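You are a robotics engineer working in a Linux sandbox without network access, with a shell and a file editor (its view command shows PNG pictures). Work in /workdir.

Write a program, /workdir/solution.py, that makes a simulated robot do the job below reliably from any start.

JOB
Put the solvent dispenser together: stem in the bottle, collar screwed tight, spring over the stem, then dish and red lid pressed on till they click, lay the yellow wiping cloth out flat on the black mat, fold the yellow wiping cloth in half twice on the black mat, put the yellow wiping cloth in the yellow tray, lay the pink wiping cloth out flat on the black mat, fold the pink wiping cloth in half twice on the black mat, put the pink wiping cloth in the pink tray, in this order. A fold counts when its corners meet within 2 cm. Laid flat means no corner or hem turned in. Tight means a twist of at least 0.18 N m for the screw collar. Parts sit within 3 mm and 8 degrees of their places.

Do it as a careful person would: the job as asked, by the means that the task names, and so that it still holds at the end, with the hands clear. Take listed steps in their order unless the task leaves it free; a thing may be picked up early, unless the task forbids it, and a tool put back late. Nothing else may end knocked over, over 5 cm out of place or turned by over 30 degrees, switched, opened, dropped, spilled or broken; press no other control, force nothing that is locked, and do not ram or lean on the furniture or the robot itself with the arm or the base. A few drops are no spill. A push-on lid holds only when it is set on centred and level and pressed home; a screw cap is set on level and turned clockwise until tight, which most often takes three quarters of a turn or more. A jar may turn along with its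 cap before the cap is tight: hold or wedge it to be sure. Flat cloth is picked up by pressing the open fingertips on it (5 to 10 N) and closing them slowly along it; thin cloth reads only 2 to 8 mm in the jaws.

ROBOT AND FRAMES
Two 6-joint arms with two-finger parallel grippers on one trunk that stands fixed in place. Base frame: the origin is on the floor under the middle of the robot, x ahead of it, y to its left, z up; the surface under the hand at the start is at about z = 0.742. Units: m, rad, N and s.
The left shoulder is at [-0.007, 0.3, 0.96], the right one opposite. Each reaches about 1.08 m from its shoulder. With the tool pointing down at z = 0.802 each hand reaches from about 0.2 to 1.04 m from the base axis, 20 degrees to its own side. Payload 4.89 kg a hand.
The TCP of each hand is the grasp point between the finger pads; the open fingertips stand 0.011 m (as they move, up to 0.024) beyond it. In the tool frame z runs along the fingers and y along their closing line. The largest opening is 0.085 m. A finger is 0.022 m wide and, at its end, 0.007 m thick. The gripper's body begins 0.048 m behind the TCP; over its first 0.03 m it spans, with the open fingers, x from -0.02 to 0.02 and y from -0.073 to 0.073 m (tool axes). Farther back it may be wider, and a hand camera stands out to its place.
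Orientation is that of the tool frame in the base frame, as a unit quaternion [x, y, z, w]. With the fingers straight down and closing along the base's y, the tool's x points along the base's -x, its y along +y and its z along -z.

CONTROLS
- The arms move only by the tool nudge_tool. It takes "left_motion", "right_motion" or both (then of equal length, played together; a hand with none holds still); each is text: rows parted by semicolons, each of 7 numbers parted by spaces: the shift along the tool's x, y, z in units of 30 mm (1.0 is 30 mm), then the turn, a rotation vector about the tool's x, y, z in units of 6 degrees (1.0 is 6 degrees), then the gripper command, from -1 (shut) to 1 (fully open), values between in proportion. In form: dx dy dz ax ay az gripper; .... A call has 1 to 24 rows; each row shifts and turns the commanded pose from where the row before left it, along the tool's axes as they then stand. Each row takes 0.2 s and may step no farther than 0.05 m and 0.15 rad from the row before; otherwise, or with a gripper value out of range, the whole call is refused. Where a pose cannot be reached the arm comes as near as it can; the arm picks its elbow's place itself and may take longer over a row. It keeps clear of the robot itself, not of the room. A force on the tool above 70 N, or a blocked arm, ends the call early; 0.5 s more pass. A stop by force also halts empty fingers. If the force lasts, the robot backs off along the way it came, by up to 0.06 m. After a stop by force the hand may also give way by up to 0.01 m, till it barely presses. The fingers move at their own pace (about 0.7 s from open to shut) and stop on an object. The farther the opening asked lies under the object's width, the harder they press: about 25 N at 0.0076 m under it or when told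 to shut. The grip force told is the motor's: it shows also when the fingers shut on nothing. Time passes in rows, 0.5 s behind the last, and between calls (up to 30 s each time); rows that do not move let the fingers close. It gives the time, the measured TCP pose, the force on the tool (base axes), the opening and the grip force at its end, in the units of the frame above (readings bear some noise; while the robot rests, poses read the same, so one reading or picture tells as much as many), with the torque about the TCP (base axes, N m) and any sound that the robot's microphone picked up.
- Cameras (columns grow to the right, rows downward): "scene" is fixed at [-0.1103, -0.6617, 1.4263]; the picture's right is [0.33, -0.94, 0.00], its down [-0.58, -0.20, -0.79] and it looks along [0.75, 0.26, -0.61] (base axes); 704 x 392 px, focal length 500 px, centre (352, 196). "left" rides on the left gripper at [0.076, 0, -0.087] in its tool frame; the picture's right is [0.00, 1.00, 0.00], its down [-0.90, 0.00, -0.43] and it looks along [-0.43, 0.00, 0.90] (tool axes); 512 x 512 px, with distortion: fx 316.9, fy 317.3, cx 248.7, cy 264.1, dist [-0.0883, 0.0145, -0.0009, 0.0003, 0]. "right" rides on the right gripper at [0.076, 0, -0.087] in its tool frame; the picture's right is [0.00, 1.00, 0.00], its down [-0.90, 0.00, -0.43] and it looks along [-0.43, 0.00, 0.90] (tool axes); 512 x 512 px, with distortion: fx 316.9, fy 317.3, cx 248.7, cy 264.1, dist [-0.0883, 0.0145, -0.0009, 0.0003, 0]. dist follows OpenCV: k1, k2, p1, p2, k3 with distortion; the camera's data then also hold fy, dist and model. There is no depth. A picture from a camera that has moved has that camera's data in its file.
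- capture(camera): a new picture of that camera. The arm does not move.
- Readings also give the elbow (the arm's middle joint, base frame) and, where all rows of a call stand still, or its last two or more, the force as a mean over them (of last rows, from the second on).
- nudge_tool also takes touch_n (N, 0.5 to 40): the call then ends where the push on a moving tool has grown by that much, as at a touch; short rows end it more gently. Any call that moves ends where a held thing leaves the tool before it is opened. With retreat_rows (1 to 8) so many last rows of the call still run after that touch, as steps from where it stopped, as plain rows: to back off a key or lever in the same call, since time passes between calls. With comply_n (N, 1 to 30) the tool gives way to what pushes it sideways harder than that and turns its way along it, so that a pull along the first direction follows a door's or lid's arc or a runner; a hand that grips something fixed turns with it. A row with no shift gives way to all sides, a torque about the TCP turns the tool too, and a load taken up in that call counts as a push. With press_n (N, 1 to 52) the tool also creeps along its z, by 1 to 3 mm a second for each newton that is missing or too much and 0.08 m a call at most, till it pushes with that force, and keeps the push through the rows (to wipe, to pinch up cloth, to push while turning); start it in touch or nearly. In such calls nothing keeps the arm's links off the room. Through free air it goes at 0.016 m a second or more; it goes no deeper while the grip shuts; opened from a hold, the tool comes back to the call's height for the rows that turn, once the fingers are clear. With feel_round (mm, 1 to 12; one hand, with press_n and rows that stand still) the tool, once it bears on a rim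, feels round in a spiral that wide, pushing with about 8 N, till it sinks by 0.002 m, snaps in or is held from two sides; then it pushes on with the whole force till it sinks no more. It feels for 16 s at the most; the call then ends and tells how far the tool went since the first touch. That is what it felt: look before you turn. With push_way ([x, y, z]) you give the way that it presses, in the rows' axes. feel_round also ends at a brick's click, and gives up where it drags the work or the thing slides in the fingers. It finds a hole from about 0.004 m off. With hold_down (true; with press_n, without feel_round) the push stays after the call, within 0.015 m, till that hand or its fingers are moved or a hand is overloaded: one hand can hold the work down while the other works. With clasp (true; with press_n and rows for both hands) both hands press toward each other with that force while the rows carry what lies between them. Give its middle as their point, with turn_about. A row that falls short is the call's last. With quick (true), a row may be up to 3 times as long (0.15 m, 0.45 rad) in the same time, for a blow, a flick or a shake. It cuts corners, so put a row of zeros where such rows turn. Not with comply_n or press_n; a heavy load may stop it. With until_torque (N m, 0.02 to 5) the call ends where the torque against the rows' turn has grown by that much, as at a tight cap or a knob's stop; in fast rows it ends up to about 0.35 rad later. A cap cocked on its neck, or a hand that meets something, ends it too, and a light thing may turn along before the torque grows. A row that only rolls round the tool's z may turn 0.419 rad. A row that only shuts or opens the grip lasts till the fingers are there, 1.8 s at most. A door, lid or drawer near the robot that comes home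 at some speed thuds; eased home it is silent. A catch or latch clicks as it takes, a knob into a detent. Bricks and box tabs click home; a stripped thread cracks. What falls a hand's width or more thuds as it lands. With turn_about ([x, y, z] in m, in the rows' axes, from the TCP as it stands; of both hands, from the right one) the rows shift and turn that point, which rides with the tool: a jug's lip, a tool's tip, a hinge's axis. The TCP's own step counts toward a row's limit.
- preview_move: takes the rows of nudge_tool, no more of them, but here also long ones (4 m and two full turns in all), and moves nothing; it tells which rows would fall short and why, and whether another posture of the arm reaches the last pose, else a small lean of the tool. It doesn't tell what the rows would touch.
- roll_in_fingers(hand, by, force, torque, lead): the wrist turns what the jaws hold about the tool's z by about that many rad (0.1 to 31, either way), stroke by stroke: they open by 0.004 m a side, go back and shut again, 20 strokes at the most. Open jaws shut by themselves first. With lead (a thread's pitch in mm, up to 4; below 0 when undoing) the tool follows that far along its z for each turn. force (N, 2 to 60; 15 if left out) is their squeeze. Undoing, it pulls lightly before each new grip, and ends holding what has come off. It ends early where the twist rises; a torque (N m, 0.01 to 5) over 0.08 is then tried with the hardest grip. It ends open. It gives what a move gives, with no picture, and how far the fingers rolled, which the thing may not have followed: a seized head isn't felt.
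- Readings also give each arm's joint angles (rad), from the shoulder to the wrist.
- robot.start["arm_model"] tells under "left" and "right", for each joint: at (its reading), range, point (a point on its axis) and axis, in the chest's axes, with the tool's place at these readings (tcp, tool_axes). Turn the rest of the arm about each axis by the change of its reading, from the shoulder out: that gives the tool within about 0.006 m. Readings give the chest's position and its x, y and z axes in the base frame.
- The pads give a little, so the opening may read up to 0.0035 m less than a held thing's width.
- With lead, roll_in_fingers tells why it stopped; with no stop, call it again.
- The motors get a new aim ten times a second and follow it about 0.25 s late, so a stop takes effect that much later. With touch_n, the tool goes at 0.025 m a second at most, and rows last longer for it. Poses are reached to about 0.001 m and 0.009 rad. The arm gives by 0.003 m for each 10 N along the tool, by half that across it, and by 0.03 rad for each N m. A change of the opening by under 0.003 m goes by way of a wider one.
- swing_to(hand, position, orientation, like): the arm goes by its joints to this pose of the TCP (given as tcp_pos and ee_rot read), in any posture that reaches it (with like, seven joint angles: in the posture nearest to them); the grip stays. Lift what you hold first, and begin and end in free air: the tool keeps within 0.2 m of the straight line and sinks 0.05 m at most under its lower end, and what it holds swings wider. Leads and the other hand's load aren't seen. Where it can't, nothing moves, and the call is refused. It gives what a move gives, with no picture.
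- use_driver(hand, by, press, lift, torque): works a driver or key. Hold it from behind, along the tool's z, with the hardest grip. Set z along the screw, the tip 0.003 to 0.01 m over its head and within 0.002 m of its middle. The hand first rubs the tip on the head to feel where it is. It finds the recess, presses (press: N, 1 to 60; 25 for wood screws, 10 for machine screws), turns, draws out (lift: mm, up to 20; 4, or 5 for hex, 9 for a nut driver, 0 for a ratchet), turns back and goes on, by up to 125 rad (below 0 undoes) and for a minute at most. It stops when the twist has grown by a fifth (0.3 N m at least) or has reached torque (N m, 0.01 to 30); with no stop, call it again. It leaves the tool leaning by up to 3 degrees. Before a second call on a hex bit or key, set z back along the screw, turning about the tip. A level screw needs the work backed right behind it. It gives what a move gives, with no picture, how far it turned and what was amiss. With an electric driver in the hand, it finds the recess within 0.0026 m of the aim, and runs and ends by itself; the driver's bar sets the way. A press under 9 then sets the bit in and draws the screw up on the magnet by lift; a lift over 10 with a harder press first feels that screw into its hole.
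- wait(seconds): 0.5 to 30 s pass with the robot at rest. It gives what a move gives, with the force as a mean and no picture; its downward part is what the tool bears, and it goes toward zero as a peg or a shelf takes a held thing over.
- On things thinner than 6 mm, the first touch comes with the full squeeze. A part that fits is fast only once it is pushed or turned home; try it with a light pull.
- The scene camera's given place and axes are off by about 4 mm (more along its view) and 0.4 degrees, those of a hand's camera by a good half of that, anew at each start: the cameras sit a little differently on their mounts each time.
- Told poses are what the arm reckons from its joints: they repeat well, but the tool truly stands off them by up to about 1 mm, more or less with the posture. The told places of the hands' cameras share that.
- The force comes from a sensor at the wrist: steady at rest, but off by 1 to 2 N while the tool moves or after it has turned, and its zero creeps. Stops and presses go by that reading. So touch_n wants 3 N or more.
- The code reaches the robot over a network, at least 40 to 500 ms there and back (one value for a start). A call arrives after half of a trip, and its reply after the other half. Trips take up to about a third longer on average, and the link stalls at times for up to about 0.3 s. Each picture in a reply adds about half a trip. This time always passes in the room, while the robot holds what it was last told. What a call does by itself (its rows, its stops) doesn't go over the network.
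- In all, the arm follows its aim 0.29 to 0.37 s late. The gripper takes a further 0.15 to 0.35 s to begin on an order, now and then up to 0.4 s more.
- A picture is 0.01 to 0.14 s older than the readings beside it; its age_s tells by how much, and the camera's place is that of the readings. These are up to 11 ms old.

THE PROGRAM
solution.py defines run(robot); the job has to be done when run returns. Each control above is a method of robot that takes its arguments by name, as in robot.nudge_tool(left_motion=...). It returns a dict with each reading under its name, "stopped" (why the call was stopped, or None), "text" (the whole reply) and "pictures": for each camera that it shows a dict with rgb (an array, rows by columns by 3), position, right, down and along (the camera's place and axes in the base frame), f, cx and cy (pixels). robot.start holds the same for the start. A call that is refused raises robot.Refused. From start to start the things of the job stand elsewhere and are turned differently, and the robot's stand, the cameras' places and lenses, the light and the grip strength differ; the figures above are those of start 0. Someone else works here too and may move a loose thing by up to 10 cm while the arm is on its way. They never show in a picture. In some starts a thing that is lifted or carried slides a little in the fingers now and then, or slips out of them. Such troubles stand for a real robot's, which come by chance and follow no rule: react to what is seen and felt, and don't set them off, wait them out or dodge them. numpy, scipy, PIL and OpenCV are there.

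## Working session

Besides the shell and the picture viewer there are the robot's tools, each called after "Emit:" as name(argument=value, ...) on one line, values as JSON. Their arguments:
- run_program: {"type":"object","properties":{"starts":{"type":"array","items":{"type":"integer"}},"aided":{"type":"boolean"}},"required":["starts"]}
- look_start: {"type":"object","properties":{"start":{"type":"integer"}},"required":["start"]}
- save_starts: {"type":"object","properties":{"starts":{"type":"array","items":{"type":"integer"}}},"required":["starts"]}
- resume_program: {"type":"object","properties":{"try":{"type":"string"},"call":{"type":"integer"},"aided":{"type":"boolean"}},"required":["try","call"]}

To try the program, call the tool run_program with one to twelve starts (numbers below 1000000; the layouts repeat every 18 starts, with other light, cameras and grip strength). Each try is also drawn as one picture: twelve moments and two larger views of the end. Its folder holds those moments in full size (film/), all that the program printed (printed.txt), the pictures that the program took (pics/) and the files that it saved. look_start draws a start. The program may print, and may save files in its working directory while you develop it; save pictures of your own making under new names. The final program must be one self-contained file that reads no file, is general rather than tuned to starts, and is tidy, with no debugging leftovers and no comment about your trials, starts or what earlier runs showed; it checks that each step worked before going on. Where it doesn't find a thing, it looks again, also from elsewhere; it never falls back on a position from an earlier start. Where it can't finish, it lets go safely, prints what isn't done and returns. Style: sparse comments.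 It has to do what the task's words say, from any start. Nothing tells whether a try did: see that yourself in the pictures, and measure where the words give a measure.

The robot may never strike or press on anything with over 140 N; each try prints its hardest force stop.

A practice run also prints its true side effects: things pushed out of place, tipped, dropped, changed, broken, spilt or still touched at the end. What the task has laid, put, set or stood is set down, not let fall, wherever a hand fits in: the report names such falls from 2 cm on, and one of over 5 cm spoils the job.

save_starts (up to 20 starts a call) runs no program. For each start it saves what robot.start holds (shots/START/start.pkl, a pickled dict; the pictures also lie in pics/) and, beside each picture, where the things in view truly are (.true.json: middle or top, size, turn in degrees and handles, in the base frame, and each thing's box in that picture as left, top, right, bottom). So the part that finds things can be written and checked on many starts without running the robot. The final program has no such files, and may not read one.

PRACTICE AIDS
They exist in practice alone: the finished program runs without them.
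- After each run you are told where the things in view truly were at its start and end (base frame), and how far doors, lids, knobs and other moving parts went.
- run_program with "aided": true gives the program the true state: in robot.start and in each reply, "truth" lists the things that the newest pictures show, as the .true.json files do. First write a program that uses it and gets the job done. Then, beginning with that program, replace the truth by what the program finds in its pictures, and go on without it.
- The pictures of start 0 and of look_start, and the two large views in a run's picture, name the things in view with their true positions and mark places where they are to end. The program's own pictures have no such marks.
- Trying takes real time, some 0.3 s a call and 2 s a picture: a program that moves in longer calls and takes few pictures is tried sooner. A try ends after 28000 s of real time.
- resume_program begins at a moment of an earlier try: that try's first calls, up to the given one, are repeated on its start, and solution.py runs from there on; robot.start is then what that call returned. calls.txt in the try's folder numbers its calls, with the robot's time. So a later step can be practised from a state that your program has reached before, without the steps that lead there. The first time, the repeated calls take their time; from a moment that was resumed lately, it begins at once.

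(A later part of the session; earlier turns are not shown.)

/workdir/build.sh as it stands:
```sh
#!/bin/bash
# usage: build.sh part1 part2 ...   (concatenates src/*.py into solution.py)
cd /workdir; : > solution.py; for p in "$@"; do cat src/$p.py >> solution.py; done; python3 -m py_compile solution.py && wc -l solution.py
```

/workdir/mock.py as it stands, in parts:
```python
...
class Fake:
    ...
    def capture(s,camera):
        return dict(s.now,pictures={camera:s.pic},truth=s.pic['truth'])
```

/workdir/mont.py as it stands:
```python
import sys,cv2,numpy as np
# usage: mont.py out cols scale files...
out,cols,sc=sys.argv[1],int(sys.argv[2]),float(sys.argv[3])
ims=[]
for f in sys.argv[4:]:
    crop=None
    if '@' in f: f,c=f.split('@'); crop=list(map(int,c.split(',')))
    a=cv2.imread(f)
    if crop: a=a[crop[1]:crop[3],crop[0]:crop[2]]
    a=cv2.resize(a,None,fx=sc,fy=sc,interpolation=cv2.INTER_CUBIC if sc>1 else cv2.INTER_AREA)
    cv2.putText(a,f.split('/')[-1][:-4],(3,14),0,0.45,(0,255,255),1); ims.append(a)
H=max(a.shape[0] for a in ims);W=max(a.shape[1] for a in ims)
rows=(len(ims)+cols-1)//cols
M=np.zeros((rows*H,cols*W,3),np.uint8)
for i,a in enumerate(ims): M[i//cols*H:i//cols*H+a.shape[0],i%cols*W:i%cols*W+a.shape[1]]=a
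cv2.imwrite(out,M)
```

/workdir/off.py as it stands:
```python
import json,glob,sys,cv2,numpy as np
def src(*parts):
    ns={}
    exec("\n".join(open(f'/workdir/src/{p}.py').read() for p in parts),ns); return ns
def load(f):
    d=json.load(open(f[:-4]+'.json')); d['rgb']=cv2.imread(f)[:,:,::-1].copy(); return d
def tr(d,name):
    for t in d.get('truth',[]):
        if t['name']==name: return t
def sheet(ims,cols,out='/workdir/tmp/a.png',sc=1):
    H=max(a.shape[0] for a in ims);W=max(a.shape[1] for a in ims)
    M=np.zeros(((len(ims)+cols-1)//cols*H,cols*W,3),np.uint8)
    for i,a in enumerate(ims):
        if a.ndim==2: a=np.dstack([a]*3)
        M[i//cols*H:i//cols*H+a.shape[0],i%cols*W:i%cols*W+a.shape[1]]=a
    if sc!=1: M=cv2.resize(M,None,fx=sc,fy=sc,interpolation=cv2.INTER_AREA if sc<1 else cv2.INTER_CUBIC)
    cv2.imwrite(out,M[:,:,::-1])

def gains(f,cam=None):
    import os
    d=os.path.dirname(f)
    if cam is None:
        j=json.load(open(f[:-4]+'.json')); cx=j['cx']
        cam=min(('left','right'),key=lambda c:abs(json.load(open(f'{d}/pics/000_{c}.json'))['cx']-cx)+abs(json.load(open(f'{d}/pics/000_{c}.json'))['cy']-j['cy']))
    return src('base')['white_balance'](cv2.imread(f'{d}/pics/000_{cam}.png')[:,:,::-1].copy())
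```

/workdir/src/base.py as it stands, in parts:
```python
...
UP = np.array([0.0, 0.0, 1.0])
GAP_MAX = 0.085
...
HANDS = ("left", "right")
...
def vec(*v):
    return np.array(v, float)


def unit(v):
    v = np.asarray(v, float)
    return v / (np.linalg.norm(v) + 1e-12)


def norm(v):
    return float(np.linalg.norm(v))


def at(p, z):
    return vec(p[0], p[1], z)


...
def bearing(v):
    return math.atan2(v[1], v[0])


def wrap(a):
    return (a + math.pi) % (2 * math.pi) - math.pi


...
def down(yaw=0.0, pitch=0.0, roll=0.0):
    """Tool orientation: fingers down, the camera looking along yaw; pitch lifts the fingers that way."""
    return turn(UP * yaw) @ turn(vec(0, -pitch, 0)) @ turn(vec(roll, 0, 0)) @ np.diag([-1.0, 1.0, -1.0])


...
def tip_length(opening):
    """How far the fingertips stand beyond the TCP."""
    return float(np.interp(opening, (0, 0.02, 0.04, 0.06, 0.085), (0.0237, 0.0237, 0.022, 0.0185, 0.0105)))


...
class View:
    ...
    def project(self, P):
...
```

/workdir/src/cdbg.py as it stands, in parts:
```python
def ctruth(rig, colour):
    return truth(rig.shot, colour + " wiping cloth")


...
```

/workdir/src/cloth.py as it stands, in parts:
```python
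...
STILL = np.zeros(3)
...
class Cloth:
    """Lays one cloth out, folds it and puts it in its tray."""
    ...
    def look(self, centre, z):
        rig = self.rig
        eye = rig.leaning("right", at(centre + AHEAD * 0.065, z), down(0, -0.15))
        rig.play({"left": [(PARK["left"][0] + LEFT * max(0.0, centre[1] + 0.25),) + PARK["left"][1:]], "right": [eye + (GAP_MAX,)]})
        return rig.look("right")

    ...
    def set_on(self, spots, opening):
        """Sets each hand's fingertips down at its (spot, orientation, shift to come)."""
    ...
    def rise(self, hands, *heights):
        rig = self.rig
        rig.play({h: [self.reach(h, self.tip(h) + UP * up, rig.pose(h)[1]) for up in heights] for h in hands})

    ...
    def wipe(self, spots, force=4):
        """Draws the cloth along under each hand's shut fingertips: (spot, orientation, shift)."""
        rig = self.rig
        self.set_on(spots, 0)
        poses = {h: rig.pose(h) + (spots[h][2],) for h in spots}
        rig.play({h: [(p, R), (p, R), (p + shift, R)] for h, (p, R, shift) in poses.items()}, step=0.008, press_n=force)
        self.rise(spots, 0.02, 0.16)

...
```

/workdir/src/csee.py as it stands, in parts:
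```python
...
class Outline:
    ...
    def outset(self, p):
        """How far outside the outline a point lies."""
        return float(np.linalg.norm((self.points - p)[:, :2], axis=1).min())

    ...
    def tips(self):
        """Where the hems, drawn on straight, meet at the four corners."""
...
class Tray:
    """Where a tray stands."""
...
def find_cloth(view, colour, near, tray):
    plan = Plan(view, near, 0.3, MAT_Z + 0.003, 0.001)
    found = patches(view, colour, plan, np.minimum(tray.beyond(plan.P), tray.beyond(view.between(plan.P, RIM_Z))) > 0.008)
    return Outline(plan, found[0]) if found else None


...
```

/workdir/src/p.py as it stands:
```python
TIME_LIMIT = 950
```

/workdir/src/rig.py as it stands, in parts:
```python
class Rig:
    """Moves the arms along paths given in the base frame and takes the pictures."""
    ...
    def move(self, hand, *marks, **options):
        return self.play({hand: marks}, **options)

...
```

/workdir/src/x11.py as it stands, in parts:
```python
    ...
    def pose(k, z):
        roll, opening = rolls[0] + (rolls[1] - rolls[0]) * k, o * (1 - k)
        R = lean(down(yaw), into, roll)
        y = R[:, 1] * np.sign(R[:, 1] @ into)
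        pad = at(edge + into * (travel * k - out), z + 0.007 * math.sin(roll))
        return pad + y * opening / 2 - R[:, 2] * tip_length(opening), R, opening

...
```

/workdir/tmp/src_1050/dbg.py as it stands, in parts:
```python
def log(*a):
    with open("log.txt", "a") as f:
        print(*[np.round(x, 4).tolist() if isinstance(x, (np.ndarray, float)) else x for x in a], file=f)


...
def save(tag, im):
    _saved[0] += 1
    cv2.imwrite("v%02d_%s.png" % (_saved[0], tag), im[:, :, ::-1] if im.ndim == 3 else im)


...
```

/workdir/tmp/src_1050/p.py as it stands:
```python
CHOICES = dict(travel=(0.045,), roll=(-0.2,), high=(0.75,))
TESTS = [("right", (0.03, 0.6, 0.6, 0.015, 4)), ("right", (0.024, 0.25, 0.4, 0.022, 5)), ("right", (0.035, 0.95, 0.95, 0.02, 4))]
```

View /workdir/tmp/a.png

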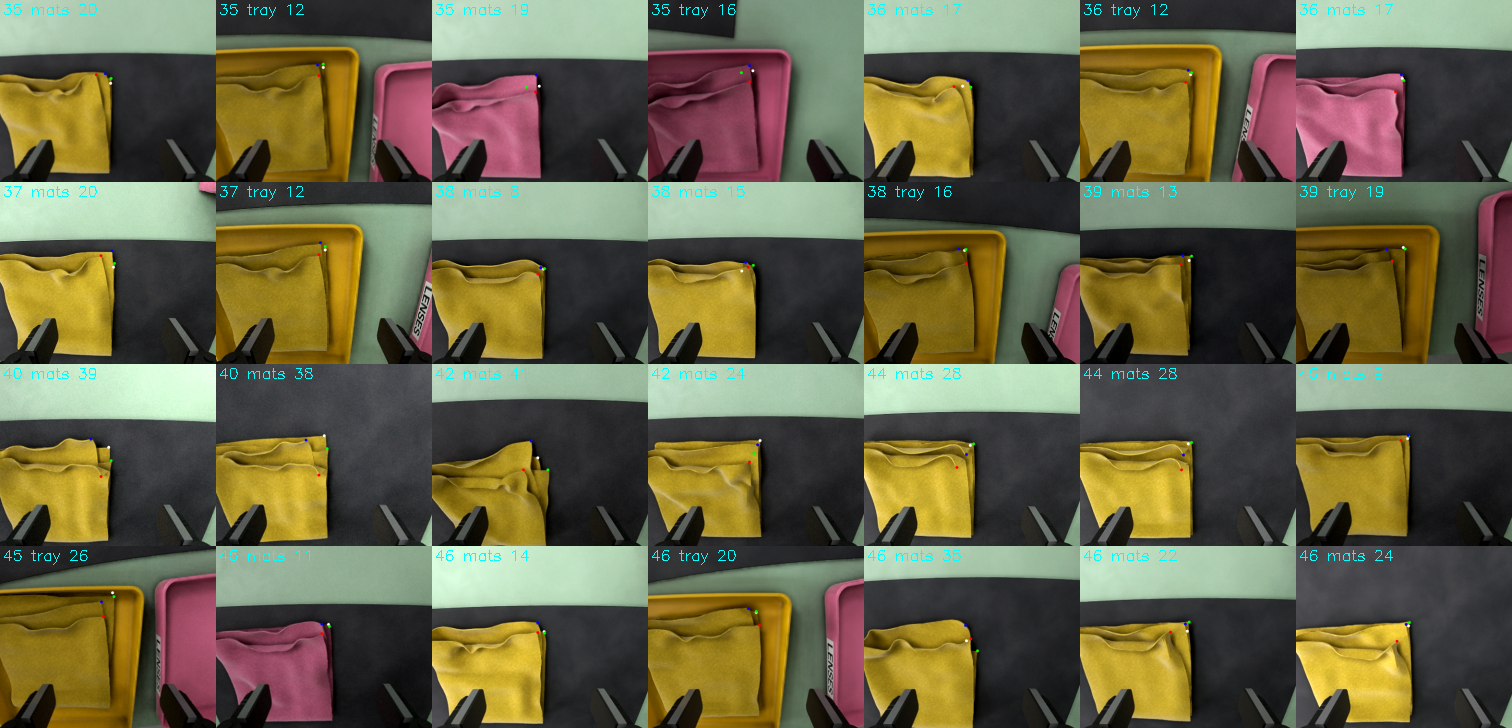

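```bash
cd /workdir && grep -H "^scooped\|PACKET" runs/036*/log.txt | sed 's/runs.036_start//; s/.log.txt//' | cut -c1-110; echo; grep -H "^scooped\|PACKET" runs/034*/log.txt | sed 's/runs.034_start//; s/.log.txt//' | cut -c1-110
```

```text
1035:scooped 0.052 0.0051 0.0007 385.5 0.0061 13.9
1035:  PACKET mat [[-6, 11, 0], [0, 6, 1], [-16, 12, 11]] spread 20/est15 seen [[-14, 4], [-6, 13], [0, 8], [0
1035:scooped 0.036 0.0095 0.0007 414.9 0.0095 28.5
1035:  PACKET tray [[0, 4, 2], [-6, 3, 4], [-4, -7, 10]] spread 12/est10 seen [[-3, -6], [1, 3], [1, 3], [1, 3
1035:scooped 0.052 0.0041 0.0014 978.9 0.0041 9.0
1035:  PACKET mat [[15, 2, 3], [12, 15, 7], [11, 0, 19]] spread 19/est17 seen [[11, -1], [11, 16], [14, 14], [
1035:scooped 0.036 0.0092 0.0008 1008.3 0.0095 22.2
1035:  PACKET tray [[12, 4, 4], [8, 10, 12], [10, -6, 13]] spread 16/est17 seen [[11, -6], [6, 11], [7, 10], [
1036:scooped 0.052 0.0056 0.0004 381.5 0.006 17.4
1036:  PACKET mat [[9, 2, 12], [-8, 5, 22], [6, 11, 22]] spread 17/est18 seen [[-5, -2], [6, 9], [8, 7], [8, 7
1036:scooped 0.036 0.0096 0.001 414.5 0.0096 28.7
1036:  PACKET tray [[1, 3, 6], [-3, 6, 11], [-5, -6, 12]] spread 12/est12 seen [[-4, -6], [-2, 6], [4, 3], [4,
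1036:scooped 0.052 0.004 0.0015 610.5 0.0044 9.3
1036:  PACKET mat [[2, -2, 1], [-1, 6, 11], [-7, -10, 19]] spread 17/est19 seen [[-7, -11], [0, 7], [2, 5], [2
1036:scooped 0.036 0.0048 0.0012 643.9 0.0056 10.0
1036:scooped 0.042 0.0044 0.0005 662.0 0.0044 5.2
1036:scooped 0.05 0.0048 0.0002 679.0 0.0052 9.7
1036:scooped 0.056 0.0048 0.0004 696.0 0.0052 8.0
1037:scooped 0.052 0.0039 0.0007 399.7 0.0045 7.3
1037:  PACKET mat [[1, 5, 2], [-2, 19, 3], [-14, 14, 6]] spread 20/est16 seen [[-14, 15], [-2, 19], [-1, 17], 
1037:scooped 0.036 0.0096 0.0015 432.5 0.0096 26.4
1037:  PACKET tray [[0, 4, 3], [-5, 8, 5], [-7, -4, 9]] spread 12/est12 seen [[-7, -4], [-6, 8], [0, 2], [0, 2
1038:scooped 0.052 0.0036 0.0005 456.8 0.0036 6.1
1038:  PACKET mat [[1, 1, 1], [-4, 6, 18], [-7, -1, 18]] spread 8/est7 seen [[-6, -1], [-2, 5], [-1, 4], [0, 2
1038:scooped 0.036 0.004 0.0004 487.8 0.0065 7.0
1038:scooped 0.042 0.0051 0.0004 504.8 0.0068 11.7
1038:scooped 0.05 0.004 0.0025 521.1 0.0061 6.8
1038:scooped 0.052 0.0055 0.0003 872.5 0.0055 17.3
1038:  PACKET mat [[13, 7, 1], [5, 11, 4], [8, 9, 19]] spread 15/est5 seen [[9, 8], [12, 8], [14, 7], [14, 7],
1038:scooped 0.036 0.0091 0.0004 903.6 0.0091 34.8
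1038:  PACKET tray [[2, 2, 5], [-6, 2, 7], [3, -11, 14]] spread 16/est15 seen [[4, -12], [2, 3], [5, 1], [5, 1
1039:scooped 0.052 0.01 0.0007 465.7 0.0104 17.8
1039:scooped 0.056 0.0027 0.0026 492.4 0.0027 1.5
1039:scooped 0.049 0.0032 -0.0 511.7 0.0036 4.1
1039:scooped 0.052 0.0084 0.0005 723.4 0.0088 18.6
1039:  PACKET mat [[2, 6, 8], [-7, 7, 10], [-9, -1, 17]] spread 13/est14 seen [[-10, -1], [1, 7], [2, 6], [2, 
1039:scooped 0.036 0.0084 0.0035 760.3 0.0092 16.2
1039:  PACKET tray [[2, -1, 4], [-17, 0, 7], [-12, -11, 14]] spread 19/est18 seen [[-12, -12], [1, 0], [4, -3]
1040:scooped 0.052 0.0036 -0.0 727.0 0.0036 8.1
1040:  PACKET mat [[3, -15, 2], [-18, 12, 15], [-8, -26, 23]] spread 39/est26 seen [[2, -24], [1, 1], [2, 0], 
1040:scooped 0.036 0.0045 0.0001 755.5 0.0048 12.0
1040:scooped 0.042 0.0057 0.0004 771.6 0.0057 14.2
1040:  PACKET mat [[3, -14, 2], [-19, -2, 16], [-6, -38, 21]] spread 38/est40 seen [[3, -39], [1, 1], [2, 0], 
1042:scooped 0.052 0.0101 0.0012 546.6 0.0104 21.0
1042:scooped 0.056 0.0036 0.0005 569.2 0.0036 6.1
1042:  PACKET mat [[-20, 36, 4], [-13, 18, 8], [-29, 6, 15]] spread 41/est121 seen [[-90, 80], [-21, 37], [-19
1042:scooped 0.036 0.0036 0.0009 596.7 0.0036 9.8
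1042:scooped 0.042 0.004 0.0003 612.4 0.004 3.5
1042:scooped 0.05 0.0047 0.0005 628.4 0.0065 9.7
1042:scooped 0.056 0.0055 0.0018 644.6 0.0065 9.9
1042:scooped 0.052 0.0044 0.0025 819.7 0.0061 10.4
1042:  PACKET mat [[-7, -15, 0], [-3, -5, 1], [-12, -21, 14]] spread 24/est25 seen [[-13, -21], [-1, 1], [0, 0
1042:scooped 0.036 0.0025 0.0 847.4 0.0025 5.1
1042:scooped 0.042 0.0032 0.0003 863.5 0.0044 1.7
1042:scooped 0.05 0.0032 0.0003 880.0 0.0044 0.0
1042:scooped 0.056 0.0029 0.0001 894.2 0.0032 1.4
1044:scooped 0.052 0.0049 0.002 748.2 0.0067 9.6
1044:  PACKET mat [[4, 2, 2], [-4, -7, 13], [-14, -19, 19]] spread 28/est28 seen [[-5, -20], [2, 3], [4, 2], [
1044:scooped 0.036 0.0089 -0.0003 779.8 0.0089 25.9
1044:  PACKET mat [[4, 2, 2], [-5, -9, 13], [-7, -24, 18]] spread 28/est22 seen [[0, -19], [2, 3], [4, 2], [4,
1045:scooped 0.052 0.0053 0.0004 380.7 0.0053 13.4
1045:  PACKET mat [[1, 3, 2], [0, 4, 3], [-8, 0, 13]] spread 9/est10 seen [[-8, 0], [0, 5], [1, 4], [1, 4], [-
1045:scooped 0.036 0.004 0.0011 410.1 0.0044 8.7
1045:scooped 0.042 0.0048 0.0009 425.9 0.0055 9.8
1045:scooped 0.05 0.0097 0.0011 440.6 0.0097 26.5
1045:  PACKET tray [[1, -4, 2], [-13, -7, 4], [-13, -22, 8]] spread 26/est19 seen [[-12, -22], [0, -7], [0, -7
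1045:scooped 0.052 0.004 0.0007 940.1 0.0048 8.9
1045:  PACKET mat [[1, -2, 2], [-8, -7, 15], [-8, 4, 19]] spread 11/est11 seen [[-6, -7], [0, 2], [0, 2], [1, 
1045:scooped 0.036 0.004 0.0001 970.8 0.0044 6.3
1045:scooped 0.042 0.0044 0.0002 986.7 0.0053 9.1
1045:scooped 0.05 0.0035 0.0 1002.5 0.004 6.0
1045:scooped 0.056 0.004 0.0005 1017.7 0.0044 6.4
1046:scooped 0.052 0.004 0.0001 374.3 0.004 6.5
1046:  PACKET mat [[7, -10, 0], [8, -11, 1], [0, -7, 16]] spread 14/est14 seen [[-1, -7], [-1, 2], [0, 1], [8,
1046:scooped 0.036 0.0104 0.0009 403.1 0.0104 16.3
1046:  PACKET tray [[0, 1, 2], [-8, 5, 3], [2, -12, 14]] spread 20/est22 seen [[1, -12], [-8, 8], [0, 1], [0, 
1046:scooped 0.052 0.01 0.0009 740.6 0.01 19.6
1046:scooped 0.056 0.0048 0.0005 763.6 0.0044 8.4
1046:  PACKET mat [[13, -12, 2], [-1, 20, 9], [5, 6, 13]] spread 35/est26 seen [[4, 6], [-6, 24], [-3, 22], [4
1046:scooped 0.036 0.008 0.0009 791.0 0.0088 18.8
1046:scooped 0.052 0.0056 0.0004 963.0 0.0056 11.9
1046:  PACKET mat [[2, 12, 10], [-18, 2, 12], [-2, 11, 15]] spread 22/est37 seen [[-8, -24], [1, 12], [2, 11],
1046:scooped 0.036 0.0028 0.0035 991.0 0.0028 26.6
1046:scooped 0.042 0.004 0.0019 1007.0 0.0052 5.9
1046:scooped 0.05 0.006 0.0008 1022.2 0.0076 12.7
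1046:  PACKET mat [[1, 5, 5], [-13, -15, 10], [-3, 4, 11]] spread 24/est32 seen [[-19, -21], [0, 5], [1, 5], [

1024:scooped 0.052 0.0041 0.0008 470.2
1024:  PACKET mat [[2, 3, 4], [-2, 2, 22], [-10, -12, 24]] spread 19/est32 seen [[-10, -20], [3, 4], [3, 3], [
1024:scooped 0.035 0.0085 0.0009 496.8
1024:  PACKET mat [[2, 3, 3], [-1, 0, 20], [-5, -12, 21]] spread 17/est26 seen [[-5, -22], [2, 4], [3, 2], [3,
1024:scooped 0.052 0.0041 0.0028 910.8
1024:  PACKET mat [[5, 3, 5], [-3, 2, 22], [-11, -16, 34]] spread 25/est39 seen [[-4, -27], [5, 3], [6, 2], [6
1024:scooped 0.035 0.007 0.0014 937.6
1024:  PACKET mat [[3, 3, 3], [-6, -1, 21], [-8, -8, 28]] spread 16/est22 seen [[-5, -15], [3, 5], [3, 5], [5,
1025:scooped 0.052 0.0032 -0.0001 550.6
1025:  PACKET mat [[-7, 6, 0], [-1, 11, 15], [-7, -4, 15]] spread 16/est18 seen [[-7, -8], [0, 9], [0, 9], [0,
1025:scooped 0.035 0.008 0.0012 584.1
1025:  PACKET tray [[-5, 4, 0], [-4, 5, 12], [-8, -7, 13]] spread 13/est16 seen [[-9, -10], [-5, 5], [-2, 3], 
1027:scooped 0.052 0.0032 0.0006 447.4
1027:  PACKET mat [[4, -1, 4], [-7, 0, 13], [3, 6, 15]] spread 12/est14 seen [[-8, -4], [2, 4], [3, 2], [3, 2]
1027:scooped 0.035 0.0101 0.0014 476.1
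1027:  PACKET tray [[2, 0, 4], [2, -10, 9], [0, 3, 12]] spread 13/est15 seen [[2, -12], [-1, 3], [1, 1], [1, 1
1027:scooped 0.052 0.0053 0.0006 654.2
1027:  PACKET mat [[-6, 6, 0], [-10, 7, 2], [-6, -8, 11]] spread 16/est16 seen [[-6, -11], [-6, 6], [1, -1], [
1027:scooped 0.035 0.0021 0.0004 683.5
1027:scooped 0.04 0.0021 0.0004 697.7
1027:scooped 0.045 0.0021 0.0006 712.5
1027:scooped 0.052 0.0036 0.0007 944.7
1027:  PACKET mat [[5, -6, 1], [-11, -2, 2], [2, -39, 12]] spread 39/est42 seen [[1, -42], [0, 0], [0, -1], [6
1027:scooped 0.035 0.0053 0.002 971.1
1028:scooped 0.052 0.006 0.0005 445.3
1028:  PACKET mat [[8, 0, 7], [5, 9, 14], [-5, -1, 16]] spread 14/est19 seen [[-5, -8], [4, 8], [5, 7], [5, 7]
1028:scooped 0.035 0.01 0.0014 475.1
1028:  PACKET tray [[3, 2, 2], [2, 6, 9], [1, -10, 11]] spread 16/est19 seen [[1, -12], [1, 7], [4, 4], [4, 4]
1028:scooped 0.052 0.0044 0.0003 643.7
1028:  PACKET mat [[4, 1, 2], [2, 4, 12], [-1, -10, 16]] spread 14/est17 seen [[-1, -13], [1, 4], [4, 1], [4, 
1028:scooped 0.035 0.004 0.0045 672.7
1028:  PACKET tray [[2, 1, 2], [-1, 2, 6], [2, -15, 10]] spread 17/est20 seen [[2, -18], [-2, 2], [1, 1], [1, 
1029:scooped 0.052 0.0042 0.0042 497.4
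1029:  PACKET mat [[0, 5, 2], [-1, 1, 13], [-10, 0, 13]] spread 11/est14 seen [[-10, -5], [-1, 6], [0, 4], [0,
1029:scooped 0.035 0.0019 0.0011 524.2
1029:scooped 0.04 0.0023 0.0007 537.6
1029:  PACKET tray [[5, -24, 7], [0, 0, 9], [-4, -3, 18]] spread 25/est18 seen [[5, -25], [0, -9], [0, -9], [7
1031:scooped 0.052 0.0026 0.0015 768.0
1031:  PACKET mat [[14, 15, 4], [5, 13, 9], [-10, 7, 13]] spread 25/est33 seen [[-12, 1], [13, 16], [15, 14], 
1031:scooped 0.035 0.002 0.0001 795.6
1031:scooped 0.04 0.002 0.0 810.5
1031:scooped 0.045 0.0023 0.0003 826.1
1031:  PACKET mat [[12, 16, 6], [3, 15, 11], [5, -8, 12]] spread 25/est37 seen [[6, -21], [11, 16], [13, 14], 
1032:scooped 0.052 0.0036 0.0 394.6
1032:  PACKET mat [[0, 0, 3], [-3, 14, 8], [-11, 8, 13]] spread 14/est20 seen [[-11, -5], [-2, 13], [-2, 13], 
1032:scooped 0.035 0.0088 0.0007 423.9
1032:  PACKET mat [[-1, -1, 4], [-5, 6, 8], [-7, -6, 14]] spread 12/est17 seen [[-7, -12], [-6, 6], [-4, 5], [
1032:scooped 0.035 0.004 0.0015 451.5
1032:  PACKET tray [[-2, 1, 4], [-5, 7, 7], [-2, -10, 12]] spread 17/est19 seen [[-2, -13], [-6, 6], [-5, 5], 
1032:scooped 0.052 0.0048 0.0001 908.9
1032:  PACKET mat [[-3, 0, 2], [-9, 3, 3], [-17, -10, 37]] spread 20/est29 seen [[-20, -20], [-1, 1], [0, 1], 
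1032:scooped 0.035 0.0032 0.0041 937.0
1032:  PACKET mat [[-4, 0, 2], [-9, 2, 3], [-7, -14, 25]] spread 16/est29 seen [[-4, -28], [0, 0], [1, -1], [1
1033:scooped 0.052 0.0036 0.0003 430.5
1033:  PACKET mat [[2, 1, 4], [-2, 12, 4], [-5, 2, 18]] spread 12/est17 seen [[-4, -4], [-2, 13], [-1, 11], [-
1033:scooped 0.035 0.0076 0.0006 460.0
1033:  PACKET tray [[0, 0, 3], [-2, 2, 4], [5, -17, 11]] spread 20/est24 seen [[5, -19], [-4, 3], [-1, 1], [-1
1034:scooped 0.052 0.004 0.0006 405.9
1034:  PACKET mat [[4, 1, 2], [0, 4, 2], [-3, -6, 7]] spread 10/est14 seen [[-3, -6], [0, 5], [4, 2], [4, 2], 
1034:scooped 0.035 0.0044 0.0037 439.9
1034:  PACKET tray [[3, -1, 3], [-11, -1, 4], [-7, -14, 8]] spread 16/est18 seen [[-6, -15], [2, 0], [3, -1], 
1034:scooped 0.052 0.0036 0.0001 830.5
1034:  PACKET mat [[-7, 23, 0], [0, -2, 6], [-27, -2, 23]] spread 32/est22 seen [[-4, 11], [-7, 25], [-5, 23],
1034:scooped 0.035 0.004 0.0006 861.2
```

```bash
cd /workdir && cat > z31.py <<'E'
from off import *
import re,os,ast
ns=src('base','see','csee','rig','dbg'); ns['log']=lambda *a:None
# history of each own corner, and its state whenever the cloth lies flat
for r in sorted(sum((glob.glob('runs/%s*'%b) for b in sys.argv[1:]),[])):
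    fs=sorted(glob.glob(r+'/s*_lay.png'),key=lambda f:int(re.search(r'/s(\d+)_',f).group(1)))
    if not fs: continue
    g=gains(fs[0],'right'); i=0; out=[]; H=None; C=None; picked=False
    for l in open(r+'/log.txt'):
        w=l.split() or ['']
        m=re.search(r'\[\[.*\]\]',l)
        if l.startswith('  T lay'):
            C=np.array(ast.literal_eval(m.group(0))); op=float(l[m.end():].split()[0])
            while i<len(fs):
                d=json.load(open(fs[i][:-4]+'.json')); f=fs[i]; i+=1
                ts=[t for t in d['truth'] if 'wiping' in t['name'] and np.allclose(t['own_corners'],C)]
                if ts: break
            if op>.955 and ts:
                v=ns['View'](load(f),g); tray=ns['Tray'](np.array([[5,5,0],[5,6,0],[6,6,0],[6,5,0.]]))
                o=ns['find_cloth'](v,ts[0]['name'].split()[0],C.mean(0),tray); row=[]
                for tip in o.tips():
                    k=np.argmin(np.linalg.norm(C-tip,axis=1)); dd=1000*np.linalg.norm((C[k]-tip)[:2]); z=1000*(C[k][2]-.743)
                    if dd>11 or z>10.5: row.append('%d:%.0f/%.0f'%(k,dd,z))
                out.append('FLAT[%s]'%' '.join(row))
        elif l.startswith('  T heap'): picked=True
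        elif l.startswith('  H pre'):
            H=np.array(ast.literal_eval(m.group(0)))
            if picked: out.append('P%d'%np.argmax(H[:,2])); picked=False
        elif w[0]=='took' and H is not None:
            out.append(('A%d' if w[2]=='0.014' else 'Q%d')%np.argmin(H[:,2])+('' if float(w[3])>=.0008 else '-'))
        elif w[0]=='closed' and w[1]=='0.032':
            out.append('R%d%d'%tuple(sorted(np.argsort(C[:,0])[:2],key=lambda k:-C[k,1])))
        elif l.startswith('  T fold1'): out.append('F')
        elif w[0]=='CLOTH': out.append('\n     ')
    print(r[-4:],' '.join(out))
E
python3 z31.py 032 034 036
```

```text
1009 P0 A2 Q0 R13 R13 P2 A0 Q2 R12 FLAT[] F 
      P1 A3 Q1 R20 FLAT[1:16/7] R21 FLAT[1:13/7] R21 FLAT[1:16/7] R21 FLAT[1:15/10] P1 A3 Q1 R02 FLAT[]
1010 P0 A2 Q0 R10 FLAT[] R10 FLAT[] F 
      P3 A1 Q3 R02 FLAT[] F P3 A0 A2 A1 Q3 P2 A0 A2 A0 Q2 R13 FLAT[0:12/0] R12
1011 P0 A2 Q0 P3 A2 A0 A2 Q0 R31 FLAT[3:11/4] R30 FLAT[] F 
      P3 A0 Q2 R13 R12 FLAT[3:13/9] R12 FLAT[2:18/0 3:12/9] R12 FLAT[1:12/3]
1013 P0 A2 Q0 R10 P1 A3 Q1 P0 A2 Q0 P3 A2 Q0 P1 A2 Q0- Q0 P2 A0 Q2 P0 A2 Q0 P2 A0 Q2 P1 A0 Q2 P2 A0 Q2- Q2
1014 P0 A2 Q0- Q0 P2 A0- A0 Q2 R13 FLAT[2:11/0 3:14/8] R12 FLAT[3:15/7] FLAT[3:24/7] R12 FLAT[3:14/7] R12 FLAT[3:14/7] P1 A3 Q1 R20 FLAT[1:12/0] R21 FLAT[] F F P2 A1 A3 A1 Q3- Q3
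1016 P0 A2 Q0 R13 FLAT[1:5/11] F 
      P1 A3- A3 A1 A3 Q1 R21 FLAT[1:14/18] R21 FLAT[1:22/18] R21 FLAT[1:25/9] R21 FLAT[1:25/10] P1 A3 Q1- Q1 R01 R02 P2 A0 Q2 R32 FLAT[2:15/0 1:23/8]
1017 P0 A2 Q0 P0 A2 Q1 R20 P2 A0 Q2 P1 A3 Q1 R20 R20 FLAT[] R21 FLAT[] R21 FLAT[] F F P2 A0 A3 A1 Q3
1018 P0 A2 Q0 P0 A2 Q0 P3 A1 Q3 R02 FLAT[] FLAT[] F 
      P1 A3 Q1 R02 R01 P2 A0 Q2 R13 FLAT[1:13/0] R12 FLAT[1:12/0] F 
     
1019 P0 A2 Q0 P2 A0 Q2 R13 FLAT[] FLAT[] F 
      P0 A3 Q1 P1 A3 Q1 R01 FLAT[1:16/0] F P3 A1 Q3 R20 R20 FLAT[3:26/0] FLAT[] F 
     
1020 P0 A2 Q0 P1 A2 Q0 R30 R30 FLAT[] F 
      P3 A1 Q3 R02 FLAT[3:15/0] R03 FLAT[3:14/0] R03 FLAT[] F 
     
1023 P0 A2 Q0 P0 A2 Q0 P3 A1 Q3 R02 R03 FLAT[3:15/14] R03 FLAT[3:20/20] R03 FLAT[3:22/21] P0 A2 Q0 P0 A2 Q0 P0 A2 Q0
1024 P0 A2 Q0 P3 A2 Q0 R30 FLAT[] F P0 A2 A0 A2 Q1 P0 A2 A0 A2 Q0 R30 FLAT[0:2/16 1:20/0] R30 FLAT[] F
1025 P0 A2 Q0 P3 A1 Q3 R20 FLAT[] F 
      P2 A0 Q2 P3 A0 Q2 P1 A3 Q1 R20 FLAT[3:13/0] R21
1027 P0 A2 Q0 R13 R30 FLAT[] F 
      P1 A3 Q1 R21 FLAT[2:14/0] FLAT[] F P1 A2 A1 A3 Q1 R01 FLAT[] F
1028 P0 A2 Q0 R30 R30 FLAT[3:11/10] F 
      P3 A1 Q3 R03 FLAT[3:12/6] F P3 A0 A2 A1 Q2 P3 A1 A2 A1- A1 Q2
1029 P0 A2 Q0 P0 A2 A0 A2 Q0 R31 FLAT[] F 
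      P2 A0 Q2 P2 A0 Q2- Q2 R31 R32 R32 FLAT[3:16/6] FLAT[] F P0 A2 A0 A2 Q3
1030 P0 A2 Q0 R31 R13 P3 A0 Q2 P2 A0 Q2 P2 A0 Q2 R31 FLAT[3:32/0 1:16/11] R32 FLAT[3:42/7 1:15/12] FLAT[3:31/0 1:16/13] R32 FLAT[3:29/0 1:16/13] R32 FLAT[3:29/0 1:16/13] P2 A0 Q2 R12 FLAT[1:15/0 3:39/7] R12 FLAT[1:12/0 3:39/7] R12 FLAT[3:38/7] R12
1031 P0 A2 Q0 P0 A2 Q0 R31 R30 FLAT[1:23/12] R30 FLAT[0:15/10 1:23/12] FLAT[1:23/12] R30 FLAT[1:24/12] P0 A2 Q0 R10 FLAT[] F P0 A1 A3 A2 Q0
1032 P0 A2 Q0 R13 FLAT[] F P0 A1 A0 A3 Q0 P0 A2 A0 A2 Q0 R10 R10 F
1033 P0 A2 Q0 R13 FLAT[1:8/12] F P0 A1 A2 A3 Q0 P1 A3 Q1 R01 R01 P0 A2 A0 A1 Q0 P0 A2 Q0
1034 P0 A2 Q0 R13 FLAT[] F 
      P1 A3 Q1 R20 FLAT[1:11/10] F P3 A1 Q3 R03 FLAT[] F P3 A1 A3 A0 Q2
1035 P0 A2 Q0 R13 FLAT[] F 
      P3 A1 A3 A1 Q3- Q3 R03 R03 P3 A1 Q3 P3 A1 A3 A1 Q3 R03 FLAT[0:12/0 1:15/0] R03 FLAT[1:13/0] F 
     
1036 P0 A2 Q0 R13 FLAT[1:10/11] FLAT[1:13/12] F 
      P1 A3 Q1 R20 FLAT[1:8/12] F P1 A3 A1 A3 Q1 R02 R02
1037 P0 A2 Q0 R13 FLAT[1:6/11 2:9/12] F 
      P0 A3 Q1 P3 A1 Q3- Q3 R02 R02 P3 A1 P3 A1 Q2 P1 A3 Q1- Q1
1038 P0 A2 Q0 R13 R30 FLAT[0:20/0] R30 FLAT[] F P0 A2 Q0 R10 FLAT[] FLAT[] F P2 A0 Q2 R13 FLAT[1:11/12] F 
     
1039 P0 A2 Q0 R13 R13 FLAT[] F F F F P2 A0 Q2 R31 FLAT[] F 
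      P2 A0 Q2
1040 P0 A2 Q0 R13 P1 A3 Q1 R20 R21 P1 A3 A0 A3 Q1 R20 FLAT[1:19/12] R21 FLAT[1:14/12] F P1 A3 Q1 R21 R20
1042 P0 A2 Q0 P3 A1 Q3- Q3 R20 R20 FLAT[] R23 FLAT[] F F P3 A1 Q3 R02 FLAT[3:13/0] F P3 A1 Q3
1043 P0 A2- A2 Q0 R13 FLAT[1:17/7] R10 FLAT[1:19/7] R10 FLAT[1:16/7] P1 A3- A3- A3 Q1 R21 FLAT[1:22/7] R21 FLAT[1:18/7] R21 FLAT[1:20/7] P1 A3 A1 P3 A1 Q3 R20 FLAT[2:12/0 3:13/0] FLAT[3:13/0 1:18/0] R23
1044 P0 A2 Q0 P0 A2 Q0 P0 A2 Q0 R13 FLAT[3:13/0 0:6/13 1:17/0] R30 FLAT[0:5/12 1:17/0] R30 FLAT[0:8/12] F P3 A1 Q3
1045 P0 A2 Q0 R13 FLAT[] F 
      P1 A3 Q1- Q1 R20 F P3 A1 Q3 R20 P3 A1 Q3 R02 FLAT[] F
1046 P0 A2 Q0 R31 FLAT[] FLAT[] F P0 A3 P2 A0 Q2 R31 R31 R32 FLAT[] F F P2 A0 Q2 R13 FLAT[] F
```

```bash
cd /workdir && grep -n "hems\|unroll\|T lay" runs/036_start1043/log.txt | head -12 | cut -c1-170; awk 'NR>195 && NR<222' runs/036_start1043/calls.txt | cut -c1-140; cat src/x11.py | head -30; cat src/see.py | head -60
```

```text
56:  T lay [[0.4, -0.097, 0.741], [0.411, -0.216, 0.741], [0.428, -0.259, 0.761], [0.605, -0.145, 0.741]] 0.35 0.789 
57:hems [] spread 0.3313 228.1
72:  T lay [[0.6, -0.613, 0.744], [0.449, -0.391, 0.755], [0.614, -0.234, 0.746], [0.519, -0.442, 0.744]] 0.59 0.78 
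73:hems [1.7, 7.2] spread 0.5764 338.2
77:  T lay [[0.373, -0.611, 0.745], [0.386, -0.354, 0.75], [0.648, -0.343, 0.744], [0.636, -0.616, 0.746]] 0.95 0.758 
80:hems [2.4, 3.0, 14.4] spread 0.9449 366.6
81:unroll [np.float64(0.058870612335204964), np.float64(0.060045658302307015)]
82:  T lay [[0.422, -0.619, 0.743], [0.434, -0.355, 0.75], [0.696, -0.343, 0.744], [0.695, -0.615, 0.746]] 0.99 0.751 
85:hems [1.9, 1.9, 14.6] spread 0.9879 383.2
89:  T lay [[0.401, -0.615, 0.746], [0.389, -0.364, 0.749], [0.644, -0.335, 0.744], [0.645, -0.61, 0.746]] 0.87 0.768 
90:hems [2.8, 4.2, 14.0] spread 0.8839 410.4
91:unroll [np.float64(0.06149124975204456), np.float64(0.057090758037567024)]
196 338.2 s nudge_tool
197 338.4 s capture
198 343.6 s nudge_tool
199 345.4 s nudge_tool
200 348.8 s nudge_tool
201 349.8 s nudge_tool
202 352.3 s nudge_tool
203 353.9 s nudge_tool
204 358.5 s nudge_tool
205 360.6 s nudge_tool
206 362.5 s nudge_tool
207 366.6 s nudge_tool
208 366.8 s capture
209 371.2 s nudge_tool
210 373.1 s nudge_tool
211 376.1 s nudge_tool
212 378.9 s nudge_tool
213 383.2 s nudge_tool
214 383.4 s capture
215 388.4 s nudge_tool
216 390.5 s nudge_tool
217 393.1 s nudge_tool
218 394.3 s nudge_tool
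219 397.1 s nudge_tool
220 398.4 s nudge_tool
221 403.1 s nudge_tool


def corners_now(c, tag):
    t = truth(c.rig.now, c.colour + " wiping cloth")
    if not t: return log("  ?", tag)
    C = np.array(t["own_corners"])
    log("  %-8s" % tag, np.round(1000 * (C[[1, 0, 3]] - C[2])).astype(int).tolist(), "K", np.round(C[2], 3).tolist(), "top", t["top_z"], "open", t["lies_open"], "gap", c.rig.gap("right"))


def peek(c, target, tag="peek"):
    v = c.rig.look("left")
    u = v.project(target).astype(int)
    n = int(317 * 0.11 / norm(v.pos - target))
    save(tag, cv2.resize(cv2.getRectSubPix(v.rgb, (2 * n, 2 * n), (int(u[0]), int(u[1])))[::-1, ::-1], (300, 300), interpolation=cv2.INTER_CUBIC))


def scoop2(c, edge, into, o, rolls, travel, force, out=0.006):
    rig = c.rig
    yaw = wrap(2 * (bearing(into) - math.pi / 2) + 0.4) / 2 - 0.2

    def pose(k, z):
        roll, opening = rolls[0] + (rolls[1] - rolls[0]) * k, o * (1 - k)
        R = lean(down(yaw), into, roll)
        y = R[:, 1] * np.sign(R[:, 1] @ into)
        pad = at(edge + into * (travel * k - out), z + 0.007 * math.sin(roll))
        return pad + y * opening / 2 - R[:, 2] * tip_length(opening), R, opening

    p, R, _ = pose(0, MAT_Z)
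    rig.move("right", (p + UP * 0.07, R, o), (p + UP * 0.02, R))
    rig.move("right", (p - UP * 0.004, R), step=0.005, touch_n=5)


def ramp(x, lo, hi):
    return np.clip((x - lo) / (hi - lo), 0, 1)


class Shades:
    """How much each pixel of a picture looks like each material, from 0 to 1."""

    def __init__(self, rgb):
        f = cv2.GaussianBlur(rgb.astype(np.float32), (0, 0), 0.7)
        r, g, b = f[..., 0] + 4, f[..., 1] + 4, f[..., 2] + 4
        light = (r + g + b) / 3
        green = (g - np.maximum(r, b)) / light
        upper = np.s_[:290]
        table = (green[upper] > 0.09) & (light[upper] > 70)
        level = np.percentile(light[upper][table], 70) if table.mean() > 0.03 else 2.6 * np.median(light[upper])
        self.light = light / level
        spread = (f.max(-1) - f.min(-1)) / (f.max(-1) + 15)
        plain = ramp(spread, 0.3, 0.2) * ramp((g - (r + b) / 2) / light, 0.15, 0.07)
        self.table = ramp(green, 0.04, 0.1)
        self.metal = plain * ramp(self.light, 0.45, 0.65)
        self.black = plain * ramp(self.light, 0.6, 0.48)
        self.white = plain * ramp(self.light, 0.8, 1.0)
        self.grey = plain * ramp(self.light, 0.9, 0.75) * ramp(self.light, 0.25, 0.35)
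        self.deep = -np.log(self.light).astype(np.float32)
        self.warm = (r - g) / level
        self.red = ramp((r - np.maximum(g, b)) / r, 0.42, 0.6) * ramp(self.light, 0.2, 0.35)
        self.bronze = ramp((g - b) / r, 0.1, 0.3) * ramp(g / r, 0.84, 0.74) * ramp(g / r, 0.35, 0.45)
        self.yellow = ramp((np.minimum(r, g) - b) / r, 0.15, 0.45) * ramp(g / r, 1.15, 1.03)
        self.pink = ramp((r - g) / r, 0.08, 0.22) * ramp((b - g) / r, 0.0, 0.06)


class Plan:
    """A square of a level plane as a map: x runs up, y to the left."""

    def __init__(self, view, centre, half, z, cell):
        n = int(2 * half / cell) + 1
        self.view, self.cell, self.z = view, cell, z
        self.corner = vec(centre[0] + half, centre[1] + half)
        self.P = self.world(np.stack(np.meshgrid(np.arange(n), np.arange(n)), -1))
        self.uv = view.project(self.P).astype(np.float32)
        self.seen = self.of(view.free) > 0.99

    def of(self, image):
        return cv2.remap(image, self.uv[..., 0], self.uv[..., 1], cv2.INTER_LINEAR)

    def world(self, ji):
        ji = np.asarray(ji, float)
        x, y = self.corner[0] - ji[..., 1] * self.cell, self.corner[1] - ji[..., 0] * self.cell
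        return np.stack([x, y, np.full(x.shape, self.z)], -1)

    def pixel(self, p):
        p = np.asarray(p, float)
        return np.stack([self.corner[1] - p[..., 1], self.corner[0] - p[..., 0]], -1) / self.cell

    def ring(self, image, inner, outer):
        """The mean of a map over a ring round each of its points."""
        n = int(outer / self.cell) + 1
        d = np.hypot(*np.ogrid[-n:n + 1, -n:n + 1]) * self.cell
```

```bash
cd /workdir && sed -n '/^def run/,$p' src/x11.py | head -30; cat > src/x16.py <<'E'


def boot(robot, mat, colour="yellow"):
    st = robot.start
    pics = dict(st.get("pictures") or {})
    for h in HANDS:
        pics[h] = robot.capture(camera="right")["pictures"]["right"]
    st["pictures"] = pics
    rig = Rig(robot)
    rig.wall = mat[0] + 0.445
    c = Cloth(rig, mat, colour, [])
    c.tray = Tray(np.array([[5, 5, 0], [5, 6, 0], [6, 6, 0], [6, 5, 0.0]]))
    return rig, c


def state(c, tag):
    o = find_cloth(c.look(c.mat + vec(0.02, 0, 0), 1.12), c.colour, c.mat, c.tray)
    C = np.array(ctruth(c.rig, c.colour)["own_corners"])
    rows = []
    for tip in o.tips():
        k = np.argmin(np.linalg.norm(C - tip, axis=1))
        rows.append((norm((C[k] - tip)[:2]), k, C[k][2] - 0.743, o.outset(tip), tip))
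    print(tag, " ".join("%d:%.0f/z%.0f/n%.0f" % (k, 1000 * d, 1000 * z, 1000 * n) for d, k, z, n, _ in rows), ctruth(c.rig, c.colour)["lies_open"], c.rig.now["time_s"])
    worst = max(rows, key=lambda r: r[0])
    return o, worst[4], worst[0]


def close(c, tip, into, tag):
    rig = c.rig
    for yaw, pitch in ((bearing(into), 0.75), (bearing(into) + 1.2, 0.75), (bearing(into), -0.2)):
        R = down(wrap(yaw), pitch)
        along = R @ vec(-0.43, 0, 0.9)
        p = tip + into * 0.012 - along * 0.17 - R @ vec(0.076, 0, -0.087)
        p = p + UP * max(0, 0.8 - p[2])
        rig.move("right", (at(rig.pose("right")[0], 0.9), rig.pose("right")[1], GAP_MAX), (at(p, 0.9), R), (p, R))
        v = rig.look("right")
        u = v.project(tip + into * 0.012)
        im = cv2.resize(cv2.getRectSubPix(v.rgb, (130, 130), (float(u[0]), float(u[1])))[::-1, ::-1], (390, 390), interpolation=cv2.INTER_CUBIC)
        for p in ctruth(rig, c.colour)["own_corners"]:
            q = 195 - (v.project(p) - u) * 3
            cv2.circle(im, (int(q[0]), int(q[1])), 3, (255, 0, 0), -1)
        save(tag, im)
    rig.move("right", (at(rig.pose("right")[0], 0.9), rig.pose("right")[1]))


def iron(c, tip, into, force, start=0.03, run=0.04):
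    rig = c.rig
    R = down(wrap(2 * (bearing(into) - math.pi / 2)) / 2)
    c.set_on({"right": (tip + into * start, R, STILL)}, 0.004)
    p, R = rig.pose("right")
    marks = []
    for k in (0, 0, 0.15, 0.3, 0.45, 0.6, 0.75, 0.9, 1, 1):
        o = 0.004 + run * k
        marks.append((p - into * run * k / 2 - UP * (tip_length(0) - tip_length(o)), R, o))
    rig.move("right", *marks, press_n=force)
    c.rise(["right"], 0.02, 0.1)


def drag(c, tip, into, force, start, run):
    R = down(wrap(2 * (bearing(into) - math.pi / 2)) / 2)
    c.wipe({"right": (tip + into * start, R, into * run)}, force)


def run(robot):
    rig, c = boot(robot, vec(0.55, -0.485, 0.742))
    o, tip, d = state(c, "start")
    into = unit(at(o.middle - tip, 0))
    close(c, tip, into, "before")
    for name, f in (("iron4", lambda: iron(c, tip, into, 4)), ("out", lambda: drag(c, tip, into, 4, 0.017, -0.02)),
                    ("iron12", lambda: iron(c, tip, into, 12)), ("in", lambda: drag(c, tip, into, 6, 0.015, 0.02))):
        f()
        o, tip, d = state(c, name)
        into = unit(at(o.middle - tip, 0))
        if d < 0.009:
            break
    close(c, tip, into, "after")
E
./build.sh base see csee rig dbg cdbg cloth x16
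```

```text
def run(robot):
    import os
    rig, mat, colour, c = resumed(robot)
    o = find_cloth(rig.look("right"), colour, mat, c.tray)
    rig.move("left", (o.middle + vec(-0.2, 0.17, 0.13), down(-0.9, 0.95), GAP_MAX))
    corners_now(c, "start")
    done = "/tmp/turn.txt"
    for name in TESTS:
        o = transfer(c, o, *name)
        if o.area > 0.32 * CLOTH_SIDE ** 2: break
1520 solution.py
```

Emit:
resume_program(try="036_start1043", call=213, aided=true)

```text
start 1043: the program ran to its end; ended at 447 s after 36 calls; force stops 0; side effects: none; picture: runs/037_start1043/film.png
truly, at the start (base frame, m): pump stem middle [0.817, -0.562, 0.751], turned -87.0 degrees; bronze spring middle [0.646, -0.609, 0.75], turned -8.0 degrees; screw collar middle [0.89, -0.396, 0.749], turned 42.0 degrees; steel dish middle [0.581, -0.414, 0.751], turned -16.0 degrees; red dust lid middle [0.626, -0.521, 0.75], turned -3.0 degrees; yellow wiping cloth middle [0.476, -0.198, 0.756], its own corners [[0.4, -0.097, 0.741], [0.411, -0.216, 0.741], [0.428, -0.259, 0.761], [0.605, -0.145, 0.741]], 35% lying open; black mat top [0.55, -0.485, 0.742], turned -90.0 degrees; yellow tray top [0.484, -0.775, 0.744], turned -93.0 degrees; pink wiping cloth middle [0.737, -0.158, 0.757], its own corners [[0.73, -0.154, 0.741], [0.735, -0.26, 0.779], [0.706, -0.153, 0.781], [0.791, -0.094, 0.741]], 27% lying open; pink tray top [0.722, -0.776, 0.744], turned -82.0 degrees; mist hood middle [0.495, 0.078, 0.765], turned -90.0 degrees; mist hood middle [0.557, 0.078, 0.765], turned -90.0 degrees; brass thumb nut middle [0.495, 0.017, 0.748], turned -90.0 degrees; mist hood middle [0.495, 0.14, 0.765], turned -90.0 degrees; brass thumb nut middle [0.557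, 0.017, 0.748], turned -90.0 degrees; mist hood middle [0.557, 0.14, 0.765], turned -90.0 degrees
truly, at the end (base frame, m): bronze spring middle [0.788, -0.481, 0.846], turned -8.0 degrees; screw collar middle [0.789, -0.481, 0.829], turned -69.0 degrees; steel dish middle [0.788, -0.48, 0.866], turned -12.0 degrees; red dust lid middle [0.788, -0.48, 0.871], turned -3.0 degrees; yellow wiping cloth middle [0.545, -0.468, 0.743], its own corners [[0.41, -0.606, 0.743], [0.41, -0.332, 0.753], [0.682, -0.33, 0.744], [0.682, -0.603, 0.746]], 100% lying open; black mat top [0.55, -0.485, 0.742], turned -90.0 degrees; yellow tray top [0.484, -0.775, 0.744], turned -93.0 degrees; pink wiping cloth middle [0.737, -0.158, 0.757], its own corners [[0.73, -0.154, 0.741], [0.735, -0.26, 0.779], [0.706, -0.153, 0.781], [0.791, -0.094, 0.741]], 27% lying open; pink tray top [0.722, -0.776, 0.744], turned -82.0 degrees; mist hood middle [0.495, 0.14, 0.765], turned -90.0 degrees; mist hood middle [0.495, 0.078, 0.765], turned -90.0 degrees; mist hood middle [0.557, 0.14, 0.765], turned -90.0 degrees; mist hood middle [0.557, 0.078, 0.765], turned -90.0 degrees; brass thumb nut middle [0.495, 0.017, 0.748], turned -90.0 degrees; brass thumb nut middle [0.557, 0.017, 0.748], turned -90.0 degrees; red link plug middle [0.62, 0.08, 0.752], turned -90.0 degrees
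start 1:21/z7/n11 0:5/z0/n3 3:0/z3/n4 2:3/z1/n3 0.99 385.8
iron4 1:10/z11/n4 0:4/z0/n2 3:0/z3/n4 2:3/z1/n2 0.99 410.9
out 1:10/z10/n4 0:5/z0/n2 3:1/z3/n5 2:3/z1/n3 1.0 422.4
iron12 1:9/z10/n2 0:4/z0/n3 3:1/z3/n4 2:3/z1/n4 1.0 434.6
```

```bash
cd /workdir; ls runs/037_start1043/; python3 mont.py tmp/a.png 3 1 runs/037_start1043/v0*.png
```

```text
calls.txt
film
film.png
pics
printed.txt
solution.py
trace.txt
v01_before.png
v02_before.png
v03_before.png
v04_after.png
v05_after.png
v06_after.png
```

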